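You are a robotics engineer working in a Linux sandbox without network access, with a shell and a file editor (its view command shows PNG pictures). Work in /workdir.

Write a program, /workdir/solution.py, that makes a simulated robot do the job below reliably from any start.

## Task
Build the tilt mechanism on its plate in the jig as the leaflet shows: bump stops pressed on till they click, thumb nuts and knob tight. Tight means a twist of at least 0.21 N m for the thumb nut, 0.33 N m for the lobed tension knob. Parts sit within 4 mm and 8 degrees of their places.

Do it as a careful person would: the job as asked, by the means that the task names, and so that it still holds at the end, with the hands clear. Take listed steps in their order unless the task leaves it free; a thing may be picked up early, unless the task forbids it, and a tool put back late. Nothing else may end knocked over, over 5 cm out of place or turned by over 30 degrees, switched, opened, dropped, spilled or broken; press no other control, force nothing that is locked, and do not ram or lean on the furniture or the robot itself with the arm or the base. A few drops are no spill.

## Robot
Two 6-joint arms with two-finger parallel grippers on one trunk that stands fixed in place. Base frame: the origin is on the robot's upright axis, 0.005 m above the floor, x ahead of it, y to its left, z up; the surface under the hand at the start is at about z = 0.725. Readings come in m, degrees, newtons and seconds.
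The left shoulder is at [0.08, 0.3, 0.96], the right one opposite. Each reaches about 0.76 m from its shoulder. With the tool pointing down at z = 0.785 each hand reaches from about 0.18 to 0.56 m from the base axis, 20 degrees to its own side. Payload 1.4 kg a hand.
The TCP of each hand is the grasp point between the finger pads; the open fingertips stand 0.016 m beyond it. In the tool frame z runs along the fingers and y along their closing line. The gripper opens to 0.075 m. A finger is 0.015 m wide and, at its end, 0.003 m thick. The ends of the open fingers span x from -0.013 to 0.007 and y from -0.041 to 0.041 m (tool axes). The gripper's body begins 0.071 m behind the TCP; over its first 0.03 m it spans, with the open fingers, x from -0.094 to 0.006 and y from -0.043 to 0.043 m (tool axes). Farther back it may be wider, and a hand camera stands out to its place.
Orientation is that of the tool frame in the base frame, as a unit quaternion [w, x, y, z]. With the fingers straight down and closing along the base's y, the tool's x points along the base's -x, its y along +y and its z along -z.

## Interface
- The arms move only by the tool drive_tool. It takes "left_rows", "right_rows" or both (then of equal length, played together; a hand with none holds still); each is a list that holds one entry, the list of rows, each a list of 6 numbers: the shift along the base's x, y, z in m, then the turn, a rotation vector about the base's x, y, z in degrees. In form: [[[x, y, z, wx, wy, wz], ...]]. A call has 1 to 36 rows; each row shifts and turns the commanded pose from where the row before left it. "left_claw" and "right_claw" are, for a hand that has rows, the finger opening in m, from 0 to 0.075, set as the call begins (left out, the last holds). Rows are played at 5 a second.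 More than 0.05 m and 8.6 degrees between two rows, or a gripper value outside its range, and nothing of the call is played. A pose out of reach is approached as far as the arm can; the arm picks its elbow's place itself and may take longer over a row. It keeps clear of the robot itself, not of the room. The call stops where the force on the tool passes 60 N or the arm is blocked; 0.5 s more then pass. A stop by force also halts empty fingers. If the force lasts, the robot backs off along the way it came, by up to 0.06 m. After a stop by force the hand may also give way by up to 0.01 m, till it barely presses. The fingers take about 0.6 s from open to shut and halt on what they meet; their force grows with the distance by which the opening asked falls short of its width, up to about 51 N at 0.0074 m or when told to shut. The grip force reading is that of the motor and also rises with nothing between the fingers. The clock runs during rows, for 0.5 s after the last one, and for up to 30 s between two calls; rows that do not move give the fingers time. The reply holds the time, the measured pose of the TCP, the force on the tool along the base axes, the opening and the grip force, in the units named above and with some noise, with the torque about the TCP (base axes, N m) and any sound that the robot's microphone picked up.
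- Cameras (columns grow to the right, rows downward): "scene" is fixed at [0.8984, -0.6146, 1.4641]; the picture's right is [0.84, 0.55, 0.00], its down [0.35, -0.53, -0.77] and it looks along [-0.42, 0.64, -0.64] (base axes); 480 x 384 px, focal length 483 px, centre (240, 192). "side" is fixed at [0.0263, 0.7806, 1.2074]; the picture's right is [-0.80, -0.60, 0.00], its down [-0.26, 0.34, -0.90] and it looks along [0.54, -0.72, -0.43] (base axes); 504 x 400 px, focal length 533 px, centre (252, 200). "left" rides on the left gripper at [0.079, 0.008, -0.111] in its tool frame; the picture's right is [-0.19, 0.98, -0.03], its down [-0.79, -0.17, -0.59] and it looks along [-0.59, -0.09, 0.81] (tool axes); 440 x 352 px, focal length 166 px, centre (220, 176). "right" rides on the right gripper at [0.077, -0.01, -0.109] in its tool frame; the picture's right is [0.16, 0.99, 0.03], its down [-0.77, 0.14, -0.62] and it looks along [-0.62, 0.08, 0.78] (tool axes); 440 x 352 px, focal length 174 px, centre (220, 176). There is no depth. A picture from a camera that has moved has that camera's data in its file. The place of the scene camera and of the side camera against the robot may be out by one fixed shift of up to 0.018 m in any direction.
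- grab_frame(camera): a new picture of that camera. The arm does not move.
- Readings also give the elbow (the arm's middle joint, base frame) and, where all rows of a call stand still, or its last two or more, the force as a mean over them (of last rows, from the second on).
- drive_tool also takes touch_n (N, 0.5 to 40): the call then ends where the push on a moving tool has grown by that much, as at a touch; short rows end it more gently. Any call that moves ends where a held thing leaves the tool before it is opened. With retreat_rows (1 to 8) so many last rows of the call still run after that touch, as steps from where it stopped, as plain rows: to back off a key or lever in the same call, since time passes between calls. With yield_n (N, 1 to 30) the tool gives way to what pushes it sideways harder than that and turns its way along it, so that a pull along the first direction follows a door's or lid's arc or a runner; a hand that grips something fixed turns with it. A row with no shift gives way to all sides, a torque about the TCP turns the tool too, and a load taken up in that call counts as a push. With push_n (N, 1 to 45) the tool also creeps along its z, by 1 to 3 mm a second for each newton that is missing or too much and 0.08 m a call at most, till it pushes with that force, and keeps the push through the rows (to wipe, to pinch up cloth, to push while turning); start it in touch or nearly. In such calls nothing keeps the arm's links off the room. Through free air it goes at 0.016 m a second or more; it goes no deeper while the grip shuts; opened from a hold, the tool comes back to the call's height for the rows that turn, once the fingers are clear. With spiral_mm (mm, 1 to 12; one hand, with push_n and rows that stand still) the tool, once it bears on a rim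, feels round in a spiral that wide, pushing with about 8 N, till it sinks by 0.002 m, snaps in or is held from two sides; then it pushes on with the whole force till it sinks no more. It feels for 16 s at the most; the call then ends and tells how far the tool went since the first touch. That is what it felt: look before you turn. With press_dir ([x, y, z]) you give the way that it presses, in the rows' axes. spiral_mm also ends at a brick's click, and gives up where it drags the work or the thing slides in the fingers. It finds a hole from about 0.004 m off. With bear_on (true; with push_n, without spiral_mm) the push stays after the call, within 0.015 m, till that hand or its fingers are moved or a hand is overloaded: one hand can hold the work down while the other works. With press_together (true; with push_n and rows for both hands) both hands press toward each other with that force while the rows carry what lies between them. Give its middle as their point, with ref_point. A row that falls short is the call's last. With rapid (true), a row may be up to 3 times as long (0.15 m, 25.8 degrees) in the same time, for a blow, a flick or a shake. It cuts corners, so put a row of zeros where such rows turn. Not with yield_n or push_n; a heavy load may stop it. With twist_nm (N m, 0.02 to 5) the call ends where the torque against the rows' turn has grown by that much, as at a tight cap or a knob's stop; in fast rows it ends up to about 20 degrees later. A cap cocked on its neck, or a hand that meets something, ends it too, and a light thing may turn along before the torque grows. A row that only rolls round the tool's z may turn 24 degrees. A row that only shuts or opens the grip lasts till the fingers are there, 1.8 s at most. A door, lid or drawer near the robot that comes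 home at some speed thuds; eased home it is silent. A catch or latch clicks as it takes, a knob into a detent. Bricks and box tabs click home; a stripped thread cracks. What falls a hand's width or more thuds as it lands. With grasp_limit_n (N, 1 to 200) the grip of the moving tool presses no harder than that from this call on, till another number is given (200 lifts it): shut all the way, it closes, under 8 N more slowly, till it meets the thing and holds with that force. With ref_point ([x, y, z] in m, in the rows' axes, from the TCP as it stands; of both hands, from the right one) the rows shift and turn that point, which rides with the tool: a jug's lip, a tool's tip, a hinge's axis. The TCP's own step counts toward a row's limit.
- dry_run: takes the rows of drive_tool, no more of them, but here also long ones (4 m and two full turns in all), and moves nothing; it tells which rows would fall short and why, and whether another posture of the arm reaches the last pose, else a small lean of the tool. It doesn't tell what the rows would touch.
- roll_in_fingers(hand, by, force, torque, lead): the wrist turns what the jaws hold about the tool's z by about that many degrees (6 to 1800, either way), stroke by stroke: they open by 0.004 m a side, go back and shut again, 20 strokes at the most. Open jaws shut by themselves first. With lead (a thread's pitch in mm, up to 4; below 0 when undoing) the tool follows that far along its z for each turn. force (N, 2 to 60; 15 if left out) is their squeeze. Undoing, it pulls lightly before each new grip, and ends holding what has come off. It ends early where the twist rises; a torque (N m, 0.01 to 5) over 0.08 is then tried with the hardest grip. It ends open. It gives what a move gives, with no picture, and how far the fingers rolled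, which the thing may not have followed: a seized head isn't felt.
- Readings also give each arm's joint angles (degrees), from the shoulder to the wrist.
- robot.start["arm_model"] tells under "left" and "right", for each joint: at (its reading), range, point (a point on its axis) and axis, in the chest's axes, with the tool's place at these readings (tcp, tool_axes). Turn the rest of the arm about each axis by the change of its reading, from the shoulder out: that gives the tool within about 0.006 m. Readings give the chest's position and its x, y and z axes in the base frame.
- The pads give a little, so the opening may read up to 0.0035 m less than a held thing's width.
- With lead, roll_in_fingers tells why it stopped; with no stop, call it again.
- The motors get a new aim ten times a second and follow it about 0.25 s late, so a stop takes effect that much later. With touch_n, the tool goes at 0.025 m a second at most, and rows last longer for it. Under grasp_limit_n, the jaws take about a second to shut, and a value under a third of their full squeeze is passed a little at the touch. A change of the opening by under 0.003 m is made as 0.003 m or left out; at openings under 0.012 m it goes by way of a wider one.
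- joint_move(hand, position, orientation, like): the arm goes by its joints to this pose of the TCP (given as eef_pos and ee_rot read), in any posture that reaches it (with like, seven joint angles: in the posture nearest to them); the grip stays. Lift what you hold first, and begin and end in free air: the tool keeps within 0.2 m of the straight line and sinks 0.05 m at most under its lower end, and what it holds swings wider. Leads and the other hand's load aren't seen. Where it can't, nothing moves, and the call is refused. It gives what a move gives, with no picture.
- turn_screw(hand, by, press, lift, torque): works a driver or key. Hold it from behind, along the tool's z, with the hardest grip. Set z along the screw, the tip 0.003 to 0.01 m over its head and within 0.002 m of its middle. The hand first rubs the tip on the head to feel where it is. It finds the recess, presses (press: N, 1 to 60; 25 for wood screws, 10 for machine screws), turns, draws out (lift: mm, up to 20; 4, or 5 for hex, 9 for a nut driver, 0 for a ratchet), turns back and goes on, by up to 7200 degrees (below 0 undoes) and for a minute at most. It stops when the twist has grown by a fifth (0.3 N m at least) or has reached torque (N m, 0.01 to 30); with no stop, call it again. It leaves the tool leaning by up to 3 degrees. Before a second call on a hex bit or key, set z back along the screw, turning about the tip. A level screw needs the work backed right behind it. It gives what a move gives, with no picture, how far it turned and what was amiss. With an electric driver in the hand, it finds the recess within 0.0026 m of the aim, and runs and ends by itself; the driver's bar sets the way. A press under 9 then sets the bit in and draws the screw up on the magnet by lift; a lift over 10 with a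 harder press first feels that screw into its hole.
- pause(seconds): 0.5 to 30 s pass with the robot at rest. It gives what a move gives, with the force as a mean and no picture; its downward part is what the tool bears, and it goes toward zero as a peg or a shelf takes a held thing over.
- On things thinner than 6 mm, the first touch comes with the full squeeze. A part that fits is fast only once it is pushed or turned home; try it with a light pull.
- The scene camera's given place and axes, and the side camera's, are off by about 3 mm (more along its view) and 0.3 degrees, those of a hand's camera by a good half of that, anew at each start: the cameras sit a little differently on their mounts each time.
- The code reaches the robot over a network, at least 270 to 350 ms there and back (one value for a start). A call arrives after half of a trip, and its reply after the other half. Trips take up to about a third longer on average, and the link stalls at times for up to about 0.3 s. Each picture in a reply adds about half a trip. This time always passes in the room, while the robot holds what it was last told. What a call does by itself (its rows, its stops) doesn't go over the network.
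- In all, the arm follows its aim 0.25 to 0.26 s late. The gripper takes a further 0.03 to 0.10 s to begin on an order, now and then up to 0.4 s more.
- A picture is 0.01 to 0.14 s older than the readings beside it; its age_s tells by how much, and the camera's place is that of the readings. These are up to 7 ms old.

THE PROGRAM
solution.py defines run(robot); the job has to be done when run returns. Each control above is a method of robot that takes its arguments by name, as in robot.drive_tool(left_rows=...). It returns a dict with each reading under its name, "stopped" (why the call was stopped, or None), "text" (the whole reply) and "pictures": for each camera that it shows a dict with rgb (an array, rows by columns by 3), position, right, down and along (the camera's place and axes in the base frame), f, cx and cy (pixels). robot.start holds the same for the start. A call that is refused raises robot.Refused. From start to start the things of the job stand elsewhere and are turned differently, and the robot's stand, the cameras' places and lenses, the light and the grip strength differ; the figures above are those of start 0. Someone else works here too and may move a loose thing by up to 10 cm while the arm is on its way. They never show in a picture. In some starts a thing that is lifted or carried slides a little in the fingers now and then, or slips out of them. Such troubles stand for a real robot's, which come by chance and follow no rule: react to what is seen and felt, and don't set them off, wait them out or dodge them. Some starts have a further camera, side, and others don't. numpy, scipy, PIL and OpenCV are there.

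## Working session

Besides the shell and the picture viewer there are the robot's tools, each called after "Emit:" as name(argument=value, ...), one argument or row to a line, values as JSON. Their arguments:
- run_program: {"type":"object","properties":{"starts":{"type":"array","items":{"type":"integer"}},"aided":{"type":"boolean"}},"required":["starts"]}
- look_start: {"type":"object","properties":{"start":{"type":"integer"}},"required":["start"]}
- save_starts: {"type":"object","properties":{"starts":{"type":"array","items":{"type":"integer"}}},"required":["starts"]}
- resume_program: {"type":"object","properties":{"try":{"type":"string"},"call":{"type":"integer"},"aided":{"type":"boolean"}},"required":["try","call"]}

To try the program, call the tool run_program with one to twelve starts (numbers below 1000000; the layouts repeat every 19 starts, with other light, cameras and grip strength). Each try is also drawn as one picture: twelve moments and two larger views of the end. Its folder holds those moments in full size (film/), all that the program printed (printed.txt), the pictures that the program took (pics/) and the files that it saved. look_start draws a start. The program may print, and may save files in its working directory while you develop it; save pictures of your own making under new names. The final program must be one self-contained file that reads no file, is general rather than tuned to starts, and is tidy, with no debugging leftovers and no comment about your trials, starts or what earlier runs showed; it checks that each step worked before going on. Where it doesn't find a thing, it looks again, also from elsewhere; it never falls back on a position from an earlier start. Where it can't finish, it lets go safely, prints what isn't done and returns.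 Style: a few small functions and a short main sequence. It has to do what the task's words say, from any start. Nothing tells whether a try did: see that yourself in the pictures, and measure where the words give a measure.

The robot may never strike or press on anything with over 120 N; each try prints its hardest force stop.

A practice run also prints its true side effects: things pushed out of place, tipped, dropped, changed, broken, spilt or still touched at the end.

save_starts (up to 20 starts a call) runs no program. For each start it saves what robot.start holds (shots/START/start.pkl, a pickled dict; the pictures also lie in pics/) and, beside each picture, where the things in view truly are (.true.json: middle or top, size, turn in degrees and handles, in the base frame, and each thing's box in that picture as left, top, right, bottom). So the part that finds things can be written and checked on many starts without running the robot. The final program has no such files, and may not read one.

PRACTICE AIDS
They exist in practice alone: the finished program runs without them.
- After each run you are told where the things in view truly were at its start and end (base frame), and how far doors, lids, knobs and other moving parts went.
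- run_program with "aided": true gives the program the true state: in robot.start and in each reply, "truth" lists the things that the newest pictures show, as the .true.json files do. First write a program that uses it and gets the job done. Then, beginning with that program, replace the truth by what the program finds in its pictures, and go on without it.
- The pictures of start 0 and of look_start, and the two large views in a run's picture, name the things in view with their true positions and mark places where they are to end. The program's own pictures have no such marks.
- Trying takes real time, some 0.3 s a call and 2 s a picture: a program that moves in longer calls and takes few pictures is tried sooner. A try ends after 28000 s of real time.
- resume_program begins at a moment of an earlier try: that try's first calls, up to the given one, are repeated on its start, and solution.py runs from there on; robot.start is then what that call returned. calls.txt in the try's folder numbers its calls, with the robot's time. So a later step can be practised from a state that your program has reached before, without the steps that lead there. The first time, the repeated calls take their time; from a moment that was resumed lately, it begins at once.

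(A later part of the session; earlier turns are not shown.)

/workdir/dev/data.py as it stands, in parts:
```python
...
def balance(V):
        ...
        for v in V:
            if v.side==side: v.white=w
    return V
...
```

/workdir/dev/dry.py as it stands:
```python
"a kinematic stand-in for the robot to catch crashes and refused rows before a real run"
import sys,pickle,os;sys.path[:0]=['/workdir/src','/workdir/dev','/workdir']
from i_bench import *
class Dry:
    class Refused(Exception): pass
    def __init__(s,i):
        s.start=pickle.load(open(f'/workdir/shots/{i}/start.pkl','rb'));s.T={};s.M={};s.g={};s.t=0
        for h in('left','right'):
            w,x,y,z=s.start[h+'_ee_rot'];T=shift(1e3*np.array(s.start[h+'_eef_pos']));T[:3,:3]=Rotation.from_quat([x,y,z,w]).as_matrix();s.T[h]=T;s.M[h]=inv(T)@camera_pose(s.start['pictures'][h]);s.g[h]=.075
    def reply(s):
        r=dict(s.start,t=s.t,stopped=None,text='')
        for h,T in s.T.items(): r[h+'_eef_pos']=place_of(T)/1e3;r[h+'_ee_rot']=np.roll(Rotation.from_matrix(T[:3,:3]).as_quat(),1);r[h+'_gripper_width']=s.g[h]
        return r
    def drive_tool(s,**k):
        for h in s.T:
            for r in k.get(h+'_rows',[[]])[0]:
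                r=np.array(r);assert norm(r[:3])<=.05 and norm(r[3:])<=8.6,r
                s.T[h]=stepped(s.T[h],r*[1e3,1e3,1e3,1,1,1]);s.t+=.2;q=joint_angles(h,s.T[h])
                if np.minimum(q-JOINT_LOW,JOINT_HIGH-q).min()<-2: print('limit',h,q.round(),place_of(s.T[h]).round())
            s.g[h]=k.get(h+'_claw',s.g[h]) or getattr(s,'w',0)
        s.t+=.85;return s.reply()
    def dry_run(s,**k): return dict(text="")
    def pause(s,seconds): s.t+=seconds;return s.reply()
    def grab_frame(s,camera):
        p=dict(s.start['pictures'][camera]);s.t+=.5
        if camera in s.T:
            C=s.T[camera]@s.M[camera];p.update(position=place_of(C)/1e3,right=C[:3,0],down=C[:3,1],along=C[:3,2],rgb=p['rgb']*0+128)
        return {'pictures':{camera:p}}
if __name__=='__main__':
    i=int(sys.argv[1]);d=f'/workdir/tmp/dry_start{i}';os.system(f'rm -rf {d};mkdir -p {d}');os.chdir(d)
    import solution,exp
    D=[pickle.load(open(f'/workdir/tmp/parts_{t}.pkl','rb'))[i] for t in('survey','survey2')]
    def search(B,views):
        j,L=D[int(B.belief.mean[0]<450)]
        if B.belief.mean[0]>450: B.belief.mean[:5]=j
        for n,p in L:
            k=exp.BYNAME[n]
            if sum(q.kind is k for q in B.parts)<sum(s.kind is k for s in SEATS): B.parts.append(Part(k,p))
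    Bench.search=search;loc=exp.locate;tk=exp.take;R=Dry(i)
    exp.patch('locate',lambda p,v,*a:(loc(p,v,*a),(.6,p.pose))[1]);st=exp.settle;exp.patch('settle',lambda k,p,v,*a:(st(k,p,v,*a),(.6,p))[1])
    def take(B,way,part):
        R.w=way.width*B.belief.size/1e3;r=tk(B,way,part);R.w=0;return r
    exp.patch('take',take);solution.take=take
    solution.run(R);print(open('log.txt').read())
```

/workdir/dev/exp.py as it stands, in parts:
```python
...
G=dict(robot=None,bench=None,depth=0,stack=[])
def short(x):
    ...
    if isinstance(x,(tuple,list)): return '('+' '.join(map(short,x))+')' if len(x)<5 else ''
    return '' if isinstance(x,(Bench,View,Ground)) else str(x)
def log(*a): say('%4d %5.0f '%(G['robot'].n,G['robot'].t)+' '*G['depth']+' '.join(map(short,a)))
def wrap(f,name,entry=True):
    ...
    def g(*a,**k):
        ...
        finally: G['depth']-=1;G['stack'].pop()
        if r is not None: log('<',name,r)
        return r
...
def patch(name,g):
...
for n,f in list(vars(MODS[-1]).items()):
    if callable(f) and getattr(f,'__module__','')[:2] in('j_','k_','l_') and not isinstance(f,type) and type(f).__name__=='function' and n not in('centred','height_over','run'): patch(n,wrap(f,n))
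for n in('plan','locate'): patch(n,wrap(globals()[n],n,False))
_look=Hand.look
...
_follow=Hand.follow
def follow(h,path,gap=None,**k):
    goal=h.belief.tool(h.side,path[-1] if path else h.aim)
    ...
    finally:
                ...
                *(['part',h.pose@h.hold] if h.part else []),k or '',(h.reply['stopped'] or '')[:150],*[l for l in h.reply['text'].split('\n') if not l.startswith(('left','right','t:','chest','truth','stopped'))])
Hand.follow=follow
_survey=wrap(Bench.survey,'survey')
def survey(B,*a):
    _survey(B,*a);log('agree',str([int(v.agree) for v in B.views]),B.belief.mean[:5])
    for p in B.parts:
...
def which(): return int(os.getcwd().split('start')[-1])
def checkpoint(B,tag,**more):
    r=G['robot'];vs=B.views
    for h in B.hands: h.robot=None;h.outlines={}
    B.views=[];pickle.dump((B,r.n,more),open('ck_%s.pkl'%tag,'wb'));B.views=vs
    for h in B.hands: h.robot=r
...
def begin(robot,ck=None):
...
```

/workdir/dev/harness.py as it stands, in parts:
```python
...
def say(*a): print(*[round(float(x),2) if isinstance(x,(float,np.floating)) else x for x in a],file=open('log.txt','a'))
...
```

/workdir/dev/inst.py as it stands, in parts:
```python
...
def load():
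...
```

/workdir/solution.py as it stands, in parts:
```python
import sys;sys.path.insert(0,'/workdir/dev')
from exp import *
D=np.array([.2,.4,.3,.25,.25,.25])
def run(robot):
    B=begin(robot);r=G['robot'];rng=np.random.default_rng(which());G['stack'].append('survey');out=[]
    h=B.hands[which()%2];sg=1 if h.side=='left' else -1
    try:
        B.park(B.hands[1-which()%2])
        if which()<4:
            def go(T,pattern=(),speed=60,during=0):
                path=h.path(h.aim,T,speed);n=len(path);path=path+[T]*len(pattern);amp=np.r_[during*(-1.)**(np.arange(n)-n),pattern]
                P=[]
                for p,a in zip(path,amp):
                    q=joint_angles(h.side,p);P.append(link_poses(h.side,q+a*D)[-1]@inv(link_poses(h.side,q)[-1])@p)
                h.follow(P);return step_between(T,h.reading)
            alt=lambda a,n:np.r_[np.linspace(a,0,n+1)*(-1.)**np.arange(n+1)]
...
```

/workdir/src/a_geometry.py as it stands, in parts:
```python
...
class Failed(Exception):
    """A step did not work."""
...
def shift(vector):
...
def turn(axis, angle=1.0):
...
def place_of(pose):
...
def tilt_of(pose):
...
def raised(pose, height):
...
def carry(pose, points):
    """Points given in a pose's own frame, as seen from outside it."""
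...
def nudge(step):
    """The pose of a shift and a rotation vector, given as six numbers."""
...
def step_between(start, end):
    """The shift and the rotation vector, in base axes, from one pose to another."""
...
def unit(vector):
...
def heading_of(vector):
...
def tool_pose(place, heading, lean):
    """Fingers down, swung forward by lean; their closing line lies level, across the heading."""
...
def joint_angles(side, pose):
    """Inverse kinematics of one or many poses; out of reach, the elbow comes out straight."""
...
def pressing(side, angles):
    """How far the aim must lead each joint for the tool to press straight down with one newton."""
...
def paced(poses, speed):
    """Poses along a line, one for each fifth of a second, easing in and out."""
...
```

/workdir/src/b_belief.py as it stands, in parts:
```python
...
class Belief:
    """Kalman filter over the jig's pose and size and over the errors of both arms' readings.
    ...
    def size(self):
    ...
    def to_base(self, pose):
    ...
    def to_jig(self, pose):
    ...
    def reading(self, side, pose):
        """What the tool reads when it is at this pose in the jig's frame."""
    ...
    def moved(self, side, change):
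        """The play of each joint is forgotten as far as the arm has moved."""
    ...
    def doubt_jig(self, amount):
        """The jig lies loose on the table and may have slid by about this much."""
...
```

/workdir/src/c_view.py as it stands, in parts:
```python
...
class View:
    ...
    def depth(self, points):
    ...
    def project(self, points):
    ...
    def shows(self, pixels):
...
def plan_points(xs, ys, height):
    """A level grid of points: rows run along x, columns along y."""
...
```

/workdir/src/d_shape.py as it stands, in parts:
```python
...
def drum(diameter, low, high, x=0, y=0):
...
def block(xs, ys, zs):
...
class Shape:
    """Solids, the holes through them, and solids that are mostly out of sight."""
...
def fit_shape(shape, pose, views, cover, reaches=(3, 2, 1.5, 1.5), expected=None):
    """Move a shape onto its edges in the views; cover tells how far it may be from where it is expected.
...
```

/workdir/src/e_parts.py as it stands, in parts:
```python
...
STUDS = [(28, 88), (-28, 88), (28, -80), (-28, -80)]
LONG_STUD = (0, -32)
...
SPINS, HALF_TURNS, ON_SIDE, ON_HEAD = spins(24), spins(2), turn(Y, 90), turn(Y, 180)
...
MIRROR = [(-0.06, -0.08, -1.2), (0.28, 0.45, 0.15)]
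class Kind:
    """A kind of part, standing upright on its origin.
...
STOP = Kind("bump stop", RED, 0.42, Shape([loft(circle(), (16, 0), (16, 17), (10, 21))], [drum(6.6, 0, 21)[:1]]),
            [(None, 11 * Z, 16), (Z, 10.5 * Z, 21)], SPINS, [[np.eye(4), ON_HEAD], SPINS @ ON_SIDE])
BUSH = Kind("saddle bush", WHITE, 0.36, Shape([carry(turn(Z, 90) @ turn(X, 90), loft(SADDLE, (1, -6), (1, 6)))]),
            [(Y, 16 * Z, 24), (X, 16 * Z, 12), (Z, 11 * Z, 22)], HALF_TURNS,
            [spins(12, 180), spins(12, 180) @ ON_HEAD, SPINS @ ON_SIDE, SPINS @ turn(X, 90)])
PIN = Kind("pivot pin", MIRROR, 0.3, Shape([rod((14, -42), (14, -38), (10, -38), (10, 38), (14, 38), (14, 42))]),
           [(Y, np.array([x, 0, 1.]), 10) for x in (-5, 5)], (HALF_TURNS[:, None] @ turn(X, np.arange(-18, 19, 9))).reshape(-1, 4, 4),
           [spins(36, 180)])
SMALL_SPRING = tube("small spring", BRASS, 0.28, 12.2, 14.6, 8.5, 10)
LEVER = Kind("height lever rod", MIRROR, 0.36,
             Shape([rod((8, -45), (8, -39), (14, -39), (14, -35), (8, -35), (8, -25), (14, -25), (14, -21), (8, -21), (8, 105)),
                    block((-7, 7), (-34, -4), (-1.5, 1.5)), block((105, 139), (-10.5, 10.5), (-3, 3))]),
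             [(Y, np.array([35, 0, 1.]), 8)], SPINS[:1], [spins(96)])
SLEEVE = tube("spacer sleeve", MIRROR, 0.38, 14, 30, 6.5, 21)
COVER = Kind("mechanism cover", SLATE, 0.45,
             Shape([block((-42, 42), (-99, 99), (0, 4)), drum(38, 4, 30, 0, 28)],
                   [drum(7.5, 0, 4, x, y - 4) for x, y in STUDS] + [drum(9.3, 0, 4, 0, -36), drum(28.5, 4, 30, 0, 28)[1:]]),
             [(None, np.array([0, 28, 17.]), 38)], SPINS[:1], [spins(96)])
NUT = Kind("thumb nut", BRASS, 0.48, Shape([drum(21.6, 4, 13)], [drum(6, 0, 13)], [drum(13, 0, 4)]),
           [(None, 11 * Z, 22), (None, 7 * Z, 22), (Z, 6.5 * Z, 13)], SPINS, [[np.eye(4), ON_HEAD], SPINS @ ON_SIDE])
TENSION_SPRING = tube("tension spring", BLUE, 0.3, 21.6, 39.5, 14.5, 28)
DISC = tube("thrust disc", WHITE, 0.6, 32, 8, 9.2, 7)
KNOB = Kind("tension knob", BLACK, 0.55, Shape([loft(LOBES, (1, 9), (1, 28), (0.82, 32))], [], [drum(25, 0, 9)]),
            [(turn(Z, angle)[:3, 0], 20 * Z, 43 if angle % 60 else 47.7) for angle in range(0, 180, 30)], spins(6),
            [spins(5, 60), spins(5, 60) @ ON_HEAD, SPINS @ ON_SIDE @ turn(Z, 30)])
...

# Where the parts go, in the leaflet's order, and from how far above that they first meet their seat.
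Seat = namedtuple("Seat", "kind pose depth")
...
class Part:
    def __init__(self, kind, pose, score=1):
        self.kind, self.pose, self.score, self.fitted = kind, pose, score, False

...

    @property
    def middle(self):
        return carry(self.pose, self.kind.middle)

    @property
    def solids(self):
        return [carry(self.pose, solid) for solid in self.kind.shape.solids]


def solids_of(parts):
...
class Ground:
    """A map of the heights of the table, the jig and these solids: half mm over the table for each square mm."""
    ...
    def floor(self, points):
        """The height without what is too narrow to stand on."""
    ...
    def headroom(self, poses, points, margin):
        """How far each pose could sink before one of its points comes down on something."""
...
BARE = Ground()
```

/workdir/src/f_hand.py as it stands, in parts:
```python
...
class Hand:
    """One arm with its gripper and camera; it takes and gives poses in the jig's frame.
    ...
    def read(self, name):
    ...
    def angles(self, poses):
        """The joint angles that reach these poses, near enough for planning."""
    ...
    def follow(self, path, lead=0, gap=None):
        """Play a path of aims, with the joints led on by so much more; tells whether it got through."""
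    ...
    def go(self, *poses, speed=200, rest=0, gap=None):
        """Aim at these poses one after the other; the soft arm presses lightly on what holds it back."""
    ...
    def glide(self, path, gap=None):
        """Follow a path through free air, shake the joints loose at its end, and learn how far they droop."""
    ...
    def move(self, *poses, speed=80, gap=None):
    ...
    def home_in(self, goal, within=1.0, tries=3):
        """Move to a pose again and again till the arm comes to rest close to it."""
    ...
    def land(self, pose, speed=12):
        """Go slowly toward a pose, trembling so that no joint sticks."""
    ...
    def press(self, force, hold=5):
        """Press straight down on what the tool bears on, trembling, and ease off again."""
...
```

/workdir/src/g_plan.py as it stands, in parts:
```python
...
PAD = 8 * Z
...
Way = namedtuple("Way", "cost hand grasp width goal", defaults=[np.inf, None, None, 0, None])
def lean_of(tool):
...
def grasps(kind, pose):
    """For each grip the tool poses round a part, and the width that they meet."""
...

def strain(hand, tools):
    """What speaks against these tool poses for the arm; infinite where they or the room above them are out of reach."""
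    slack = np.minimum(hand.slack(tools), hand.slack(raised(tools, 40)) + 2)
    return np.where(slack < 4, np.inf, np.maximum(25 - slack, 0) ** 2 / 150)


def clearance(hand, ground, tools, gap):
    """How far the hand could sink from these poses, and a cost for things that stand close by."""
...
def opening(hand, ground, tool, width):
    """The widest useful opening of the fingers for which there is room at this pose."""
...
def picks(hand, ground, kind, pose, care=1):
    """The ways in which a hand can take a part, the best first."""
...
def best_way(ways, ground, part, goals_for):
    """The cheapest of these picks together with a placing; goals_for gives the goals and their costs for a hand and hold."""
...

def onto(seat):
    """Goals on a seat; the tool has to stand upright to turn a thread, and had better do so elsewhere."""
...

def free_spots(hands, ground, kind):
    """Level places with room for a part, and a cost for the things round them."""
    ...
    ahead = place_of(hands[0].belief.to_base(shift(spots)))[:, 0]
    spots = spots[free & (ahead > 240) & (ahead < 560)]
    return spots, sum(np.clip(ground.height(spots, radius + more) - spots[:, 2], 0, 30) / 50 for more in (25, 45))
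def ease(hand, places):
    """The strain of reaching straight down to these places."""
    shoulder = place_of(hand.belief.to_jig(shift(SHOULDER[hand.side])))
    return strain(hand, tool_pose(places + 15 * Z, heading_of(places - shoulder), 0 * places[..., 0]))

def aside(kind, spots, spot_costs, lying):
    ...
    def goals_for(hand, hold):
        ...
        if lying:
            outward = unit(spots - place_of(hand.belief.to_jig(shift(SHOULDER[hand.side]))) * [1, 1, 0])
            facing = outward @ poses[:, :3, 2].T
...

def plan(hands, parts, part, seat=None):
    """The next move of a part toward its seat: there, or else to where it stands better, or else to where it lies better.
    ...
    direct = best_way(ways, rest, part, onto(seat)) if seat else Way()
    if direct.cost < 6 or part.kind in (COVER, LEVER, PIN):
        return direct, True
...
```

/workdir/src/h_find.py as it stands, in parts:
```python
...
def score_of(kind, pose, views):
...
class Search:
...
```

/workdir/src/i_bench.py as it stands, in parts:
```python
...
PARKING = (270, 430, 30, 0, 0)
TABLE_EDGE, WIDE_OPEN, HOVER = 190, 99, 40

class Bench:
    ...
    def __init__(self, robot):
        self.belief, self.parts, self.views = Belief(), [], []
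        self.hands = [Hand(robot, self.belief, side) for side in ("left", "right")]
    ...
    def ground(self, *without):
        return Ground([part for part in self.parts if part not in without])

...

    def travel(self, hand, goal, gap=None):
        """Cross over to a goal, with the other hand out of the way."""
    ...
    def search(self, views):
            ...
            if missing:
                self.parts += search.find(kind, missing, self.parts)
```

```bash
cd /workdir && cat > dev/ed.py <<'E'
def sub(f,a,b,cnt=1):
    f='/workdir/'+f;s=open(f).read();assert a in s,(f,a);open(f,'w').write(s.replace(a,b,cnt))
def between(f,a,b,new):
    f='/workdir/'+f;s=open(f).read();i=s.index(a);j=s.index(b,i) if b else len(s);open(f,'w').write(s[:i]+new+s[j:])
E
python3 - <<'E'
import sys;sys.path.insert(0,'/workdir/dev')
from ed import *
sub('src/e_parts.py','''        self.kind, self.pose, self.score, self.fitted = kind, pose, score, False''','''        self.kind, self.pose, self.score, self.fitted, self.failures = kind, pose, score, False, []''')
between('src/e_parts.py','# Where the parts go','HOMES =','''# Where the parts go, in the leaflet's order, from how far above that they first meet their seat, and the push to get them in.
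Seat = namedtuple("Seat", "kind pose rim force")
SEATS = [
    *[Seat(STOP, shift([x, -32, 4]), 10, 10) for x in (30, -30)],
    *[Seat(BUSH, shift([x, 4, 4]), 6, 14) for x in (30, -30)],
    Seat(PIN, shift([0, 4, 19.5]), 11, 5),
    Seat(SMALL_SPRING, shift([0, 32, 4]), 11, 3),
    Seat(LEVER, shift([0, 56, 20.5]), 11, 4),
    *[Seat(SLEEVE, shift([*stud, 4]), 43, 5) for stud in STUDS[::-1]],
    Seat(COVER, shift([0, 4, 34]), 65, 6),
    *[Seat(NUT, shift([*stud, 38]), 9, 5) for stud in STUDS],
    Seat(TENSION_SPRING, shift([*LONG_STUD, 38]), 61, 3),
    Seat(DISC, shift([*LONG_STUD, 78]), 21, 3),
    Seat(KNOB, shift([*LONG_STUD, 86]), 13, 5)]
TORQUES = {NUT: 0.21, KNOB: 0.33}
''')
# planner
between('src/g_plan.py','def strain(','def clearance(','''def strain(hand, tools):
    """What speaks against these tool poses for the arm; infinite where they or the room above them are out of reach."""
    slack, elbow = np.minimum(hand.slack(tools), hand.slack(raised(tools, 40)) + 2), hand.angles(tools)[..., 2]
    return np.where(slack < 4, np.inf, np.maximum(25 - slack, 0) ** 2 / 200 + np.maximum(65 - elbow, 0) ** 2 / 700)


''')
between('src/g_plan.py','def onto(','def free_spots(','''def stroke(hand, ground, seat):
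    """The longest run of poses through which the upright tool can turn a threaded part clockwise on its seat."""
    _, point, width = seat.kind.grips[0]
    place = carry(seat.pose, point + PAD)
    tools = tool_pose(place, heading_of(place - hand.shoulder) + np.arange(120, -121, -6), np.zeros(41))
    free = (hand.slack(tools) > 5) & (clearance(hand, ground, tools, width + 12)[1] < 1)
    runs = [run[free[run]] for run in np.split(np.arange(41), np.flatnonzero(~free))]
    return tools[max(runs, key=len)]


def onto(seat, ground):
    """Goals on a seat; the tool needs to stand upright and a long stroke to turn a thread, and had better stand so elsewhere."""
    goals, strokes = seat.pose @ seat.kind.twins, {}

    def goals_for(hand, hold):
        leans = lean_of(goals @ inv(hold))
        if seat.kind not in TORQUES:
            return goals, (leans / 16) ** 2
        if hand not in strokes:
            strokes[hand] = len(stroke(hand, ground, seat))
        return goals, (leans / 3) ** 2 + (18 / (strokes[hand] + 0.1)) ** 4
    return goals_for


''')
sub('src/g_plan.py','''    shoulder = place_of(hand.belief.to_jig(shift(SHOULDER[hand.side])))
    return strain(hand, tool_pose(places + 15 * Z, heading_of(places - shoulder), 0 * places[..., 0]))''','''    return strain(hand, tool_pose(places + 15 * Z, heading_of(places - hand.shoulder), 0 * places[..., 0]))''')
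sub('src/g_plan.py','unit(spots - place_of(hand.belief.to_jig(shift(SHOULDER[hand.side]))) * [1, 1, 0])','unit(spots - hand.shoulder * [1, 1, 0])')
between('src/g_plan.py','def plan(','    if direct.cost < 6','''def all_picks(hands, ground, part):
    """The picks of both hands, the best first; those like one that has failed on this part cost more."""
    ways = [way for hand in hands for way in picks(hand, ground, part.kind, part.pose)]
    for failure in part.failures:
        ways = [way._replace(cost=way.cost + 2.5 * np.exp(-np.sum((way.grasp - failure)[:3, :3] ** 2))) for way in ways]
    return sorted(ways, key=lambda way: way.cost)


def plan(hands, rest, part, seat=None):
    """The next move of a part toward its seat: there, or else to where it stands better, or else to where it lies better.

    Returns the way and whether it ends on the seat. With no seat, the part is only to be stood up somewhere.
    """
    ways = all_picks(hands, rest, part)
    direct = best_way(ways, rest, part, onto(seat, rest)) if seat else Way()
''')
sub('src/g_plan.py','''    spots = spots[free & (ahead > 240) & (ahead < 560)]''','''    by_lever = (np.abs(spots[:, 0] - 110) < 55 + radius) & (np.abs(spots[:, 1] - 56) < 35 + radius)
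    spots = spots[free & ~by_lever & (ahead > 250) & (ahead < 560)]''')
sub('src/f_hand.py','''    @property
    def gap(self):''','''    @property
    def shoulder(self):
        return place_of(self.belief.to_jig(shift(SHOULDER[self.side])))

    @property
    def gap(self):''')
# bench
sub('src/i_bench.py','TABLE_EDGE, WIDE_OPEN, HOVER = 190, 99, 40','''BEAM = block((0, 178), (-700, 700), (0, 865))
TABLE_EDGE, WIDE_OPEN, HOVER = 190, 99, 40''')
sub('src/i_bench.py','self.belief, self.parts, self.views = Belief(), [], []','self.belief, self.parts, self.ghosts, self.surveys = Belief(), [], [], 0')
sub('src/i_bench.py','''        return Ground([part for part in self.parts if part not in without])''','''        beam = carry(self.belief.to_jig(np.eye(4)), BEAM / self.belief.size)
        return Ground([beam] + solids_of(part for part in self.parts if part not in without))''')
between('src/i_bench.py','    def travel(','    def search(','''    def travel(self, hand, goal, gap=None, exact=True):
        """Cross over to a goal, with the other hand out of the way."""
        self.park(self.hands[hand is self.hands[0]])
        hand.parked = False
        if not self.cross(hand, goal, gap, exact) and exact:
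            raise Failed(f"the {hand.side} hand did not get through")

    def cross(self, hand, goal, gap=None, exact=False):
        """Go up as far as needed, across, and down to the goal; tells whether the hand got through."""
        points = np.concatenate(hand.points(min(max(hand.gap, gap or 0), 80)))[::2]
        if hand.part:
            points = np.r_[points, carry(hand.hold, hand.part.kind.shape.points)]
        low = line(hand.side, hand.aim, self.belief.reading(hand.side, goal))
        lifts = 12 - self.ground(hand.part).headroom(np.array([self.belief.tool(hand.side, aim) for aim in low]), points, 14)
        steps_apart = np.abs(np.arange(len(low)) - np.arange(len(low))[:, None])
        high = raised(low, np.max(lifts - 5 * np.maximum(steps_apart - 2, 0), 1).clip(0))
        up, down = (paced(np.array(ends), 150) * int(norm(ends[0] - ends[1]) > 2) for ends in ((low[0], high[0]), (high[-1], low[-1])))
        if up and gap is not None and not hand.follow(up):
            return False
        path = up * (gap is None) + paced(high, 200) + down
        return hand.glide(path[:-1] + [low[-1]], gap) if exact else hand.follow(path, gap=gap)

    def look(self, hand):
        if hand.part:
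            hand.part.pose = hand.pose @ hand.hold
        return hand.look(solids_of(part for part in self.parts if part.fitted or part is hand.part))

    def look_round(self, hand):
        """Pictures from all of a hand's stations, which lie a little differently each time."""
        views, change = [], np.array([-12, -10, 0, 0, 0, 8]) * (self.surveys // 2 % 3)
        for station in STATIONS:
            self.travel(hand, self.station(hand, *(np.r_[station, 135] + change)), WIDE_OPEN, exact=False)
            views.append(self.look(hand))
        if hand.white is None:
            table = plan_points(np.arange(-230, -150, 10.), np.arange(-400, 400, 10.), TABLE).reshape(-1, 3)
            hand.white = np.median(np.concatenate([
                sample(view.rgb, view.project(table))[view.shows(view.project(table)) & (view.depth(table) > 30)] for view in views]), 0)
        return views

    def survey(self):
        """Look the whole bench over with both hands, and find the loose parts anew."""
        views = [view for hand in sorted(self.hands, key=lambda hand: hand.parked) for view in self.look_round(hand)]
        if self.home is None:
            self.home = self.belief.to_base(np.eye(4))
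        self.parts = [part for part in self.parts if part.fitted]
        self.search(views)
        self.surveys += 1

''')
sub('src/i_bench.py','search.find(kind, missing, self.parts)','search.find(kind, missing, self.parts + [ghost for ghost in self.ghosts if ghost.kind is kind])')
open('/workdir/src/j_work.py','w').write('''from i_bench import *
# ---------------------------------------------------------------- taking and putting down

def feel_hold(bench, hand, lifted=True):
    """Look how the part sits in the fingers; it can slide between the pads, once lifted most of all downward."""
    if hand.gap < 3:
        raise Failed(f"the {hand.part.kind.name} has slipped out")
    view, tool, kind = bench.look(hand), hand.pose, hand.part.kind
    start, down = tool @ hand.hold, np.r_[-tool[2, :3], 0, 0, 0]
    steps = np.r_[np.diag([0.4, 0.2, 0.3, 0.5, 1.5, 0.5]), [1.5 * down if lifted else np.r_[np.cross(down[:3], Y), 0, 0, 0]]]
    spread = step_between(start, np.array([tool @ shift(PAD) @ nudge(step) @ shift(-PAD) @ hand.hold for step in steps]))
    pose, _, agree = fit_shape(kind.shape, start, [view], spread.T @ spread)
    hand.hold = inv(tool) @ pose
    return score_of(kind, pose, [view]), agree, step_between(inv(tool) @ start, hand.hold)


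def find_under(bench, hand, part):
    """Look for a part under the hand, where it is thought to lie; returns the view."""
    kind, before, view = part.kind, copy(part), bench.look(hand)
    part.score, part.pose = locate(part, [view])
    if part.score < 0.6 * kind.least_score:
        bench.parts.remove(part)
        bench.ghosts.append(before)
        raise Failed(f"the {kind.name} is not where it was")
    axes = [2] if kind.round else [0, 1, 2]
    if norm(part.middle - before.middle) > 6 or np.abs(np.sum(part.pose[:3, axes] * before.pose[:3, axes], 0)).min() < 0.99:
        raise Failed(f"the {kind.name} lies otherwise than thought")
    return view


def take(bench, way, part):
    """Find a part under the hand, take it the planned way and lift it a little."""
    hand, kind, before = way.hand, part.kind, copy(part)
    gap = opening(hand, bench.ground(part), way.grasp, way.width)
    bench.travel(hand, raised(way.grasp, HOVER), gap)
    view = find_under(bench, hand, part)
    grasp = shift((part.middle - before.middle) * [1, 1, 0]) @ way.grasp
    hand.move(raised(grasp, 25), raised(grasp, 6))
    part.score, part.pose = settle(kind, part.pose, [view, bench.look(hand)])
    hand.home_in(shift((part.middle - before.middle) * [1, 1, 0]) @ way.grasp, 1.2)
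    hand.go(rest=4, gap=0)
    if not -5.5 < hand.gap - way.width < 2.5:
        hand.go(rest=2, gap=gap)
        part.failures.append(way.grasp)
        raise Failed(f"the {kind.name} is not between the fingers")
    hand.part, hand.hold = part, centred(inv(hand.pose) @ part.pose, inv(way.grasp) @ before.pose, kind)
    feel_hold(bench, hand, lifted=False)
    hand.droop_doubt = 2
    hand.move(raised(hand.pose, 25), speed=50)


def centred(hold, planned, kind):
    """The hold once the pads have drawn the part to their middle and squared it up."""
    pad = carry(inv(planned), PAD)
    line = hold[:3, :3] @ planned[1, :3]
    if kind.round and abs(planned[1, 2]) < 0.5:
        line = unit(Y - hold[1, 2] * hold[:3, 2])
    square = turn(np.degrees(np.cross(line * np.sign(line[1]), Y)))
    at = carry(hold, pad)
    return shift(at * [1, 0, 1]) @ square @ shift(-at) @ hold


def let_go(hand, width):
    """Ease off, open the fingers and rise from the part."""
    if hand.part:
        hand.part.pose, hand.part = hand.pose @ hand.hold, None
    tool = hand.pose
    hand.go(raised(tool, -1), speed=40)
    hand.go(rest=2, gap=width + 8)
    hand.droop_doubt = 2
    hand.land(raised(tool, 25), speed=40)
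    hand.go(raised(tool, HOVER), gap=width + 24)


def set_aside(bench, way):
    """Put the held part down on its spot."""
    hand, part = way.hand, way.hand.part
    bench.travel(hand, raised(way.goal @ inv(hand.hold), 15))
    feel_hold(bench, hand)
    tool = way.goal @ inv(hand.hold)
    hand.home_in(raised(tool, 4), 2)
    hand.go(raised(tool, -2.5), speed=15)
    let_go(hand, way.width)
    rests = shift([*part.middle[:2], BARE.floor(part.middle)]) @ part.kind.rests
    part.pose = rests[np.argmax(rests[:, :3, 2] @ part.pose[:3, 2] + 0.5 * rests[:, :3, 0] @ part.pose[:3, 0])]
    part.score, part.pose = locate(part, [bench.look(hand)])
    part.failures = []


def slide_jig(bench, handle, targets):
    """Take the jig by a handle and slide it over the table till its origin has been at each target in the base frame."""
    belief, ground = bench.belief, bench.ground()

    def way_to(target):
        return place_of(belief.to_jig(shift([*target, belief.mean[2]])))

    way = min(all_picks(bench.hands, ground, handle),
              key=lambda way: way.cost + sum(strain(way.hand, shift(way_to(target)) @ way.grasp) for target in targets))
    hand = way.hand
    bench.travel(hand, raised(way.grasp, 50), way.width + 24)
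    bench.look(hand)
    hand.home_in(way.grasp, 1.5)
    hand.go(rest=3, gap=0)
    for target in targets:
        for _ in range(7):
            step, before = way_to(target), belief.to_base(hand.pose)
            if norm(step) < 5:
                break
            hand.go(shift(step) @ belief.tool(hand.side, hand.aim), speed=30, rest=2)
            belief.mean[:2] += place_of(belief.to_base(hand.pose) - before)[:2]
            belief.doubt_jig(2 + norm(step) / 20)
            bench.look(hand)
        hand.go(hand.pose, speed=60)
    let_go(hand, way.width + 16)
    belief.doubt_jig(3)
    bench.look(hand)
''')
open('/workdir/src/k_fit.py','w').write('''from j_work import *
# ---------------------------------------------------------------- fitting

PECKS = plan_points(np.arange(-4, 4.1, 0.5), np.arange(-4, 4.1, 0.5), 0).reshape(-1, 3)


def height_over(hand, goal):
    return (hand.pose @ hand.hold)[2, 3] - goal[2, 3]


def pecks(bench, hand, goal, rim):
    """Set the held part on the rim of its seat again and again, each time where the way in is most likely to be."""
    odds = 1 / (2 + np.sum(PECKS ** 2, 1)) ** 2
    for attempt in range(12):
        if attempt % 3 == 0 or hand.gap < 3:
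            feel_hold(bench, hand)
        tool = shift(PECKS[odds.argmax()]) @ goal @ inv(hand.hold)
        hand.home_in(raised(tool, rim + 3))
        hand.land(raised(tool, rim - 5))
        odds *= 1 - 0.8 * np.exp(-np.sum((PECKS - place_of(hand.pose @ hand.hold - goal))[:, :2] ** 2, 1) / 1.2)
        yield tool
        hand.go(raised(tool, rim + 7), speed=50)
    raise Failed(f"the {hand.part.kind.name} does not go on")


def sinks(hand, goal, height, force):
    """Whether the held part is below this height over its goal, if need be after a push."""
    if height_over(hand, goal) > height:
        hand.press(force)
    return height_over(hand, goal) < height


def slide_on(bench, hand, seat, goal):
    """Get the held part over the rim of its seat and down to its goal."""
    for tool in pecks(bench, hand, goal, seat.rim):
        if sinks(hand, goal, seat.rim - 2.5, seat.force):
            if seat.kind is COVER:
                return lower_cover(bench, hand, seat)
            hand.land(raised(tool, -4), speed=30)
            if sinks(hand, goal, 2, seat.force):
                return None


def lower_cover(bench, hand, seat):
    """Swing the cover round the long stud till its other holes find their studs."""
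    hand.land(raised(seat.pose @ inv(hand.hold), 20), speed=30)
    feel_hold(bench, hand)
    for angle in (0, 0.6, -0.6, 0, 1.2, -1.2, 1.8, -1.8):
        tool = shift([*LONG_STUD, 0]) @ turn(Z, angle) @ inv(shift([*LONG_STUD, 0])) @ seat.pose @ inv(hand.hold)
        hand.land(raised(tool, 18), speed=30)
        hand.land(raised(tool, 5))
        if sinks(hand, seat.pose, 9, seat.force):
            hand.land(raised(tool, -5), speed=30)
            if sinks(hand, seat.pose, 2, seat.force):
                return
    raise Failed("the cover does not go over the studs")


def click_home(bench, hand, seat):
    """Press a bump stop with the shut fingertips, harder and harder, till it clicks."""
    top = raised(hand.pose, 0) @ shift(carry(inv(hand.pose), carry(seat.pose, 21 * Z)) - 16.5 * Z)
    hand.move(raised(top, 25), gap=0)
    hand.home_in(raised(top, 4))
    hand.land(raised(top, -4))
    for force in (20, 30, 40, 48):
        if "snap" not in hand.heard:
            hand.press(force)
    hand.go(raised(top, HOVER), speed=60)


def twist(hand, tools, force=0):
    """Turn the tool through these poses while it presses down; returns the torque that holds it back in the end."""
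    path = paced(np.array([hand.aim] + [hand.belief.reading(hand.side, tool) for tool in tools]), 60)
    hand.follow(path, force * np.array([pressing(hand.side, row) for row in joint_angles(hand.side, np.array(path))]))
    return (joint_angles(hand.side, hand.order) - joint_angles(hand.side, hand.reading))[5] / GIVE[5]


def start_thread(bench, hand, seat, goal, tools):
    """Set the held nut or knob on its stud and turn it till it holds against a light pull."""
    for tool in pecks(bench, hand, goal, seat.rim):
        hand.press(seat.force)
        arc = tools @ inv(tools[0]) @ raised(tool, height_over(hand, goal) - 1.5)
        twist(hand, arc, 3)
        hand.land(arc[-1])
        low = height_over(hand, goal)
        hand.land(raised(arc[-1], 11), speed=25)
        if height_over(hand, goal) < low + 4:
            return hand.go(raised(arc[-1], 1.5), speed=30)
        twist(hand, raised(arc[::-1], 11))


def tighten(bench, hand, seat, tools):
    """Turn a nut or knob down its thread, stroke by stroke, till it is tight."""
    width = seat.kind.size[0]
    for _ in range(40):
        hand.go(rest=2, gap=width + 11)
        twist(hand, tools[::-1])
        hand.home_in(tools[0], 2)
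        hand.go(rest=3, gap=0)
        if _ % 3 == 0:
            bench.look(hand)
        for piece in np.array_split(tools[1:], len(tools) // 6):
            if twist(hand, piece) > 1.3 * TORQUES[seat.kind] + 0.08:
                return
    raise Failed(f"the {seat.kind.name} does not get tight")


def insert(bench, way, seat):
    """Put the held part on its seat and make it fast."""
    hand, part, goal = way.hand, way.hand.part, way.goal
    if part.kind in TORQUES:
        tools = stroke(hand, bench.ground(part), seat)
        tools = tools[:(len(tools) - 1) // 10 * 10 + 1] if part.kind is KNOB else tools
        goal = seat.pose @ turn(Z, heading_of((tools[0] @ hand.hold)[:3, 0]))
    bench.travel(hand, raised(goal @ inv(hand.hold), seat.rim + 12))
    hand.heard = ""
    if part.kind in TORQUES:
        start_thread(bench, hand, seat, goal, tools)
        hand.part, part.pose = None, goal
        tighten(bench, hand, seat, tools)
    else:
        slide_on(bench, hand, seat, goal)
        for force in (15, 22) * (part.kind is STOP):
            if "snap" not in hand.heard:
                hand.press(force)
        feel_hold(bench, hand)
    let_go(hand, way.width)
    if part.kind is STOP and "snap" not in hand.heard:
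        click_home(bench, hand, seat)
    part.fitted, part.pose = True, goal
    part.score, part.seen = settle(part.kind, goal, [bench.look(hand)], LEANING)
''')
open('/workdir/src/l_job.py','w').write('''from k_fit import *
# ---------------------------------------------------------------- the job

STUD_HANDLE = Kind("long stud", MIRROR, 0, Shape([drum(8, 0, 99)]), [(None, 62 * Z, 8)], SPINS, [SPINS[:1]])


def move_part(bench, part, seat=None):
    """Make one move with a part, toward its seat or just to where it can stand; tells whether that worked."""
    way, last = plan(bench.hands, bench.ground(part), part, seat)
    if not way.hand:
        return False
    try:
        take(bench, way, part)
        if last and seat:
            insert(bench, way, seat)
        else:
            set_aside(bench, way)
        return True
    except Failed:
        if way.hand.part:
            put_back(bench, way, part)
        return False


def put_back(bench, way, part):
    """Free the hand of a part that could not be fitted; one that has slipped out is to be looked for."""
    hand = way.hand
    if hand.gap > 3 and bench.cross(hand, raised(way.grasp, 15), exact=True):
        hand.go(raised(way.grasp, -1), speed=15)
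    else:
        bench.parts.remove(part)
    let_go(hand, way.width)
    part.failures.append(way.grasp)


def stand_up_rollers(bench):
    """Stand up what would roll away when the jig is moved."""
    for part in list(bench.parts):
        for _ in range(4):
            if part in bench.parts and part.kind.round and 20 < tilt_of(part.pose) < 160:
                move_part(bench, part)


def clear_seat(bench, seat):
    """Move loose parts that stand in the way of a seat."""
    room = carry(seat.pose, seat.kind.shape.points)[:, :2]
    for part in list(bench.parts) * 3:
        if part in bench.parts and not part.fitted and part.kind is not seat.kind:
            if norm(carry(part.pose, part.kind.shape.points)[:, None, :2] - room, axis=-1).min() < 8:
                move_part(bench, part)


def fit(bench, seat):
    """Get a part onto its seat, in as many moves as it takes."""
    for _ in range(10):
        clear_seat(bench, seat)
        loose = [part for part in bench.parts if part.kind is seat.kind and not part.fitted]
        if not loose:
            bench.survey()
            continue
        part = min(loose, key=lambda part: norm(part.middle - place_of(seat.pose)))
        move_part(bench, part, seat)
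        if part.fitted:
            return part, step_between(part.pose, part.seen)
    raise Failed(f"a {seat.kind.name} could not be fitted")


def draw_jig_near(bench):
    """Pull the jig to where the hands can work upright on it, then ease it off what it has pushed along."""
    stand_up_rollers(bench)
    slide_jig(bench, Part(STUD_HANDLE, shift([*LONG_STUD, 0])), [(372, 0), (398, 0)])
    bench.ghosts = []


def return_jig(bench):
    covers = [part for part in bench.parts if part.kind is COVER and part.fitted]
    slide_jig(bench, (covers + [Part(STUD_HANDLE, shift([*LONG_STUD, 0]))])[0], [place_of(bench.home)[:2]])
''')
# tracer
between('dev/exp.py','def follow(h','Hand.follow=follow','''def follow(h,path,lead=0,gap=None,**k):
    goal=h.belief.tool(h.side,path[-1]);who=sys._getframe(1)
    name=who.f_code.co_name+('%g'%who.f_locals['force'] if who.f_code.co_name=='press' else '')
    try: return _follow(h,path,lead,gap,**k)
    finally:
        if 'survey' not in G['stack'] or h.reply['stopped']:
            log(h.side[0],name,'%dr'%len(path),place_of(h.pose).round(1),'err',step_between(goal,h.pose).round(1),'F',h.read('force').round(),'gap %.1f'%h.gap,
                *(['Tz %.2f'%h.read('ft_torque')[2]] if name=='twist' else []),
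                *(['part',h.pose@h.hold] if h.part else []),k or '',(h.reply['stopped'] or '')[:150],*[l for l in h.reply['text'].split('\\n') if not l.startswith(('left_','right_','t:','chest','truth','stopped'))])
''')
sub('dev/exp.py',"n not in('centred','height_over','run')","n not in('centred','height_over','run','pecks','sinks','clear_seat','twist','feel_hold','find_under')")
sub('dev/exp.py',"for n in('plan','locate')","for n in('plan','locate','twist','feel_hold','find_under')")
sub('dev/exp.py',"        if r is not None: log","        if r is not None and not isinstance(r,View): log")
sub('dev/exp.py',"r=G['robot'];vs=B.views","r=G['robot']")
sub('dev/exp.py',"B.views=[];pickle.dump((B,r.n,more),open('ck_%s.pkl'%tag,'wb'));B.views=vs","pickle.dump((B,r.n,more),open('ck_%s.pkl'%tag,'wb'))")
sub('dev/exp.py',"_survey(B,*a);log('agree',str([int(v.agree) for v in B.views]),B.belief.mean[:5])","_survey(B,*a);log('jig',B.belief.mean[:5])")
sub('dev/exp.py',"(Bench,View,Ground))","(Bench,View,Ground,Search))")
sub('dev/data.py',"if v.side==side: v.white=w","if v.side==side: v.hand=type('H',(),dict(white=w))")
open('/workdir/solution.py','w').write('''import sys;sys.path.insert(0,'/workdir/dev')
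from exp import *
def run(robot):
    B=begin(robot);limit(2300)
    try:
        B.survey();checkpoint(B,'survey')
        draw_jig_near(B)
        B.survey();checkpoint(B,'pulled')
        for i,seat in enumerate(SEATS):
            if which()>=19 and i<7: continue
            fit(B,seat);checkpoint(B,'s%d'%i)
        return_jig(B)
        for h in B.hands: B.park(h)
    except BaseException: say(traceback.format_exc())
''')
open('/workdir/dev/exp.py','a').write('''class TimeUp(BaseException): pass
def limit(seconds):
    t0=os.path.getmtime('calls.pkl');f=Hand.follow
    def stop(*a,**k):
        if os.path.getmtime('calls.pkl')-t0>seconds: raise TimeUp()
        return take_(*a,**k)
    take_=Hand.take;Hand.take=stop
''')
E
python3 - <<'E'
import sys;sys.path.insert(0,'/workdir/dev')
from ed import *
sub('dev/dry.py',"R.w=way.width*B.belief.size/1e3;r=tk(B,way,part);R.w=0;return r","R.w=way.width*B.belief.size/1e3;return tk(B,way,part)")
sub('dev/dry.py',"i=int(sys.argv[1]);d=f'/workdir/tmp/dry_start{i}'","d=f'/workdir/tmp/dry_start{sys.argv[1]}';i=int(sys.argv[1])%19")
sub('dev/dry.py',"    solution.run(R);print(open('log.txt').read())","""    pk=exp.pecks;tw=exp.twist;cnt=[0]
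    def pecks(*a): yield next(pk(*a))
    def twist(*a): cnt[0]+=1;return tw(*a)+(cnt[0]%17==0)
    exp.patch('pecks',pecks);exp.patch('twist',twist)
    solution.run(R)""")
E
time python3 dev/dry.py 18 | tail; grep -E "plan|FAIL|Error|File|check" tmp/dry_start18/log.txt | cut -c1-170 | sed -E 's/ +/ /g'
```

```text
 54 82 == checkpoint survey cpu 3 rss 115
 54 82 < plan (Way(left c3.6 w21 at[116. 261. 19.] lean-24 hd-265 ->[-176. 200. -4.] t90) False)
 73 121 < plan (Way(left c0.3 w21 at[-185. 205. 6.] lean-0 hd60 ->[-176. 200. -4.] t90) False)
 90 154 < plan (Way(left c0.3 w21 at[-185. 205. 6.] lean-0 hd60 ->[-176. 200. -4.] t90) False)
 107 181 < plan (Way(left c0.3 w21 at[-185. 205. 6.] lean-0 hd60 ->[-176. 200. -4.] t90) False)
 124 208 < plan (Way(left c5.5 w16 at[-107. 191. 19.] lean-20 hd-34 ->[-97. 204. 2.] t13) False)
 211 355 == checkpoint pulled cpu 12 rss 149
 211 355 < plan (Way(left c4.4 w16 at[-106. 191. 19.] lean-20 hd-34 ->[-52. 189. 2.] t12) False)
 228 388 < plan (Way(left c1.0 w16 at[-50. 190. 19.] lean-0 hd-120 ->[ 30. -32. 4.] t0) True)
 257 471 == checkpoint s0 cpu 14 rss 164
 257 471 < plan (Way(left c0.6 w21 at[117. 258. 18.] lean-2 hd-265 ->[-55. 202. 8.] t90) False)
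 275 508 < plan (Way(left c7.2 w16 at[-71. 207. 17.] lean44 hd-15 ->[-51. 204. 1.] t10) False)
 292 544 < plan (Way(left c0.8 w16 at[-50. 205. 19.] lean-0 hd-120 ->[-30. -32. 4.] t0) True)
 321 621 == checkpoint s1 cpu 18 rss 164
 321 621 < plan (Way(left c6.9 w12 at[-110. -81. 19.] lean44 hd-136 ->[-70. 434. 4.] t100) False)
 339 657 < plan (Way(left c0.9 w12 at[-135. 91. 9.] lean-8 hd0 ->[-55. 201. 12.] t90) False)
 357 688 < plan (Way(left c3.9 w12 at[-74. 210. 18.] lean44 hd-30 ->[-51. 219. 1.] t6) False)
 374 721 < plan (Way(left c0.1 w24 at[-50. 220. 24.] lean4 hd-45 ->[30. 4. 4.] t0) True)
 393 756 == checkpoint s2 cpu 23 rss 164
 393 756 < plan (Way(left c0.8 w22 at[-80. 430. 6.] lean-0 hd-240 ->[-55. 202. 6.] t90) False)
 411 790 < plan (Way(left c0.8 w22 at[-65. 205. 18.] lean-0 hd-105 ->[-55. 202. 6.] t90) False)
 428 822 < plan (Way(left c0.8 w22 at[-65. 205. 18.] lean-0 hd-105 ->[-55. 202. 6.] t90) False)
 445 849 < plan (Way(left c0.8 w22 at[-65. 205. 18.] lean-0 hd-105 ->[-55. 202. 6.] t90) False)
 462 877 < plan (Way(left c0.8 w22 at[-65. 205. 18.] lean-0 hd-105 ->[-55. 202. 6.] t90) False)
 479 904 < plan (Way(left c0.8 w22 at[-65. 205. 18.] lean-0 hd-105 ->[-55. 202. 6.] t90) False)
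 496 931 < plan (Way(left c0.8 w22 at[-65. 205. 18.] lean-0 hd-105 ->[-55. 202. 6.] t90) False)
 513 959 < plan (Way(left c0.8 w22 at[-65. 205. 18.] lean-0 hd-105 ->[-55. 202. 6.] t90) False)
 530 986 < plan (Way(left c0.8 w22 at[-65. 205. 18.] lean-0 hd-105 ->[-55. 202. 6.] t90) False)
 547 1013 < plan (Way(left c0.8 w22 at[-65. 205. 18.] lean-0 hd-105 ->[-55. 202. 6.] t90) False)
 564 1040 ! FAILED fit a saddle bush could not be fitted
 File "/workdir/solution.py", line 11, in run
 fit(B,seat);checkpoint(B,'s%d'%i)
 File "/workdir/dev/exp.py", line 29, in g
 File "/workdir/src/l_job.py", line 65, in fit
real	0m33.819s
user	0m38.051s
sys	0m0.447s
```

```bash
cd /workdir && cat > tmp/p1.py <<'E'
import sys;sys.path.insert(0,'/workdir/dev')
import exp
from exp import *
exp.log=lambda *a:print(*map(short,a))
B,n,_=pickle.load(open('/workdir/tmp/dry_start18/ck_s2.pkl','rb'))
for p in B.parts: print(short(p),p.fitted)
part=[p for p in B.parts if p.kind is BUSH and not p.fitted][0]
way,last=plan(B.hands,B.ground(part),part,SEATS[3]);part.pose=way.goal;print(short(part))
g=B.ground(part);W=all_picks(B.hands,g,part)
for w in W:
    if w.width==24 and lean_of(w.grasp)>30: print(short(w))
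h=B.hands[0];print(B.belief.mean[:5],place_of(h.mount))
for tools,width in grasps(BUSH,part.pose):
    if width==24:
        for t in tools[-12:]: print(lean_of(t).round(),h.angles(t).round(),clearance(h,g,t,34))
E
python3 tmp/p1.py
```

```text
rod[ 27.8 353.5  19. ] t0 h0 s1.00 False
pin[-39.6 294.8  19.1] t0 h0 s1.00 False
cover[  -7.6 -252.1   27. ] t0 h157 s1.00 False
knob[ 123.9 -323.7   16.3] t1 h-16 s1.00 False
disc[  90.7 -235.3   10.3] t1 h-0 s1.00 False
spring[142.8  -5.1  19.2] t2 h8 s1.00 False
stop[ 30.  -32.   14.5] t0 h165 s0.60 True
stop[-30.  -32.   14.5] t0 h-15 s0.60 True
nut[ -94.4 -195.5    7.1] t0 h1 s1.00 False
nut[ -91.9 -376.1    6.8] t0 h1 s1.00 False
nut[  43.2 -380.3    6.9] t1 h-2 s1.00 False
nut[-129.8 -147.2   -5.2] t0 h-3 s1.00 False
spring[149.1 245.8   7.7] t1 h-6 s1.00 False
bush[-80. 430.  -6.] t90 h-150 s0.60 False
bush[30.  4. 15.] t0 h180 s0.60 True
sleeve[ 24.6 282.7  13.9] t1 h3 s1.00 False
sleeve[106.1 108.9  14.6] t0 h5 s1.00 False
sleeve[ -1.6 143.6  15. ] t0 h9 s1.00 False
sleeve[234.7 -49.8   3. ] t0 h33 s1.00 False
< plan (Way(left c0.8 w22 at[-80. 430.   6.] lean-0 hd-240 ->[-55. 202.   6.] t90) False)
bush[-65. 205.   6.] t90 h162 s0.60
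Way(left c3.4 w24 at[-74. 208.  18.] lean32 hd-18)
Way(left c3.9 w24 at[-74. 208.  18.] lean36 hd-18)
[398.    -0.   747.84   0.94   0.99] [  82.74   11.35 -107.38]
40.0 [-21.  15. 163. -38.  -3.  -3.] (np.float64(-90.81116321677735), np.float64(0.0))
40.0 [-19.  48.  96.  76.   2. 178.] (np.float64(-5.673006719054939), np.float64(0.0))
44.0 [-21.  17. 167. -48.  -3.  -3.] (np.float64(-101.56851219366736), np.float64(0.0))
44.0 [-19.  52.  91.  81.   2. 178.] (np.float64(-5.605508642314952), np.float64(0.0))
48.0 [-22.  22. 170. -59.  -3.  -3.] (np.float64(-112.38886207928134), np.float64(0.0))
48.0 [-19.  56.  86.  86.   2. 179.] (np.float64(-5.488777543271784), np.float64(0.0))
52.0 [-22.  28. 173. -73.  -4.  -3.] (np.float64(-123.21949721663417), np.float64(0.0))
52.0 [-19.  60.  80.  92.   2. 179.] (np.float64(-5.323382124106201), np.float64(0.5996256433858396))
56.0 [-22.  38. 175. -88.  -4.  -3.] (np.float64(-134.00765184002836), np.float64(0.0))
56.0 [-19.  64.  74.  97.   2. 179.] (np.float64(-15.507651840028375), np.float64(0.6152327558957108))
60.0 [ -23.   49.  176. -105.   -5.   -3.] (np.float64(-138.82289438131392), np.float64(0.775574552649266))
60.0 [-19.  69.  69. 103.   2. 179.] (np.float64(-26.200767144560242), np.float64(0.5168093337281384))
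```

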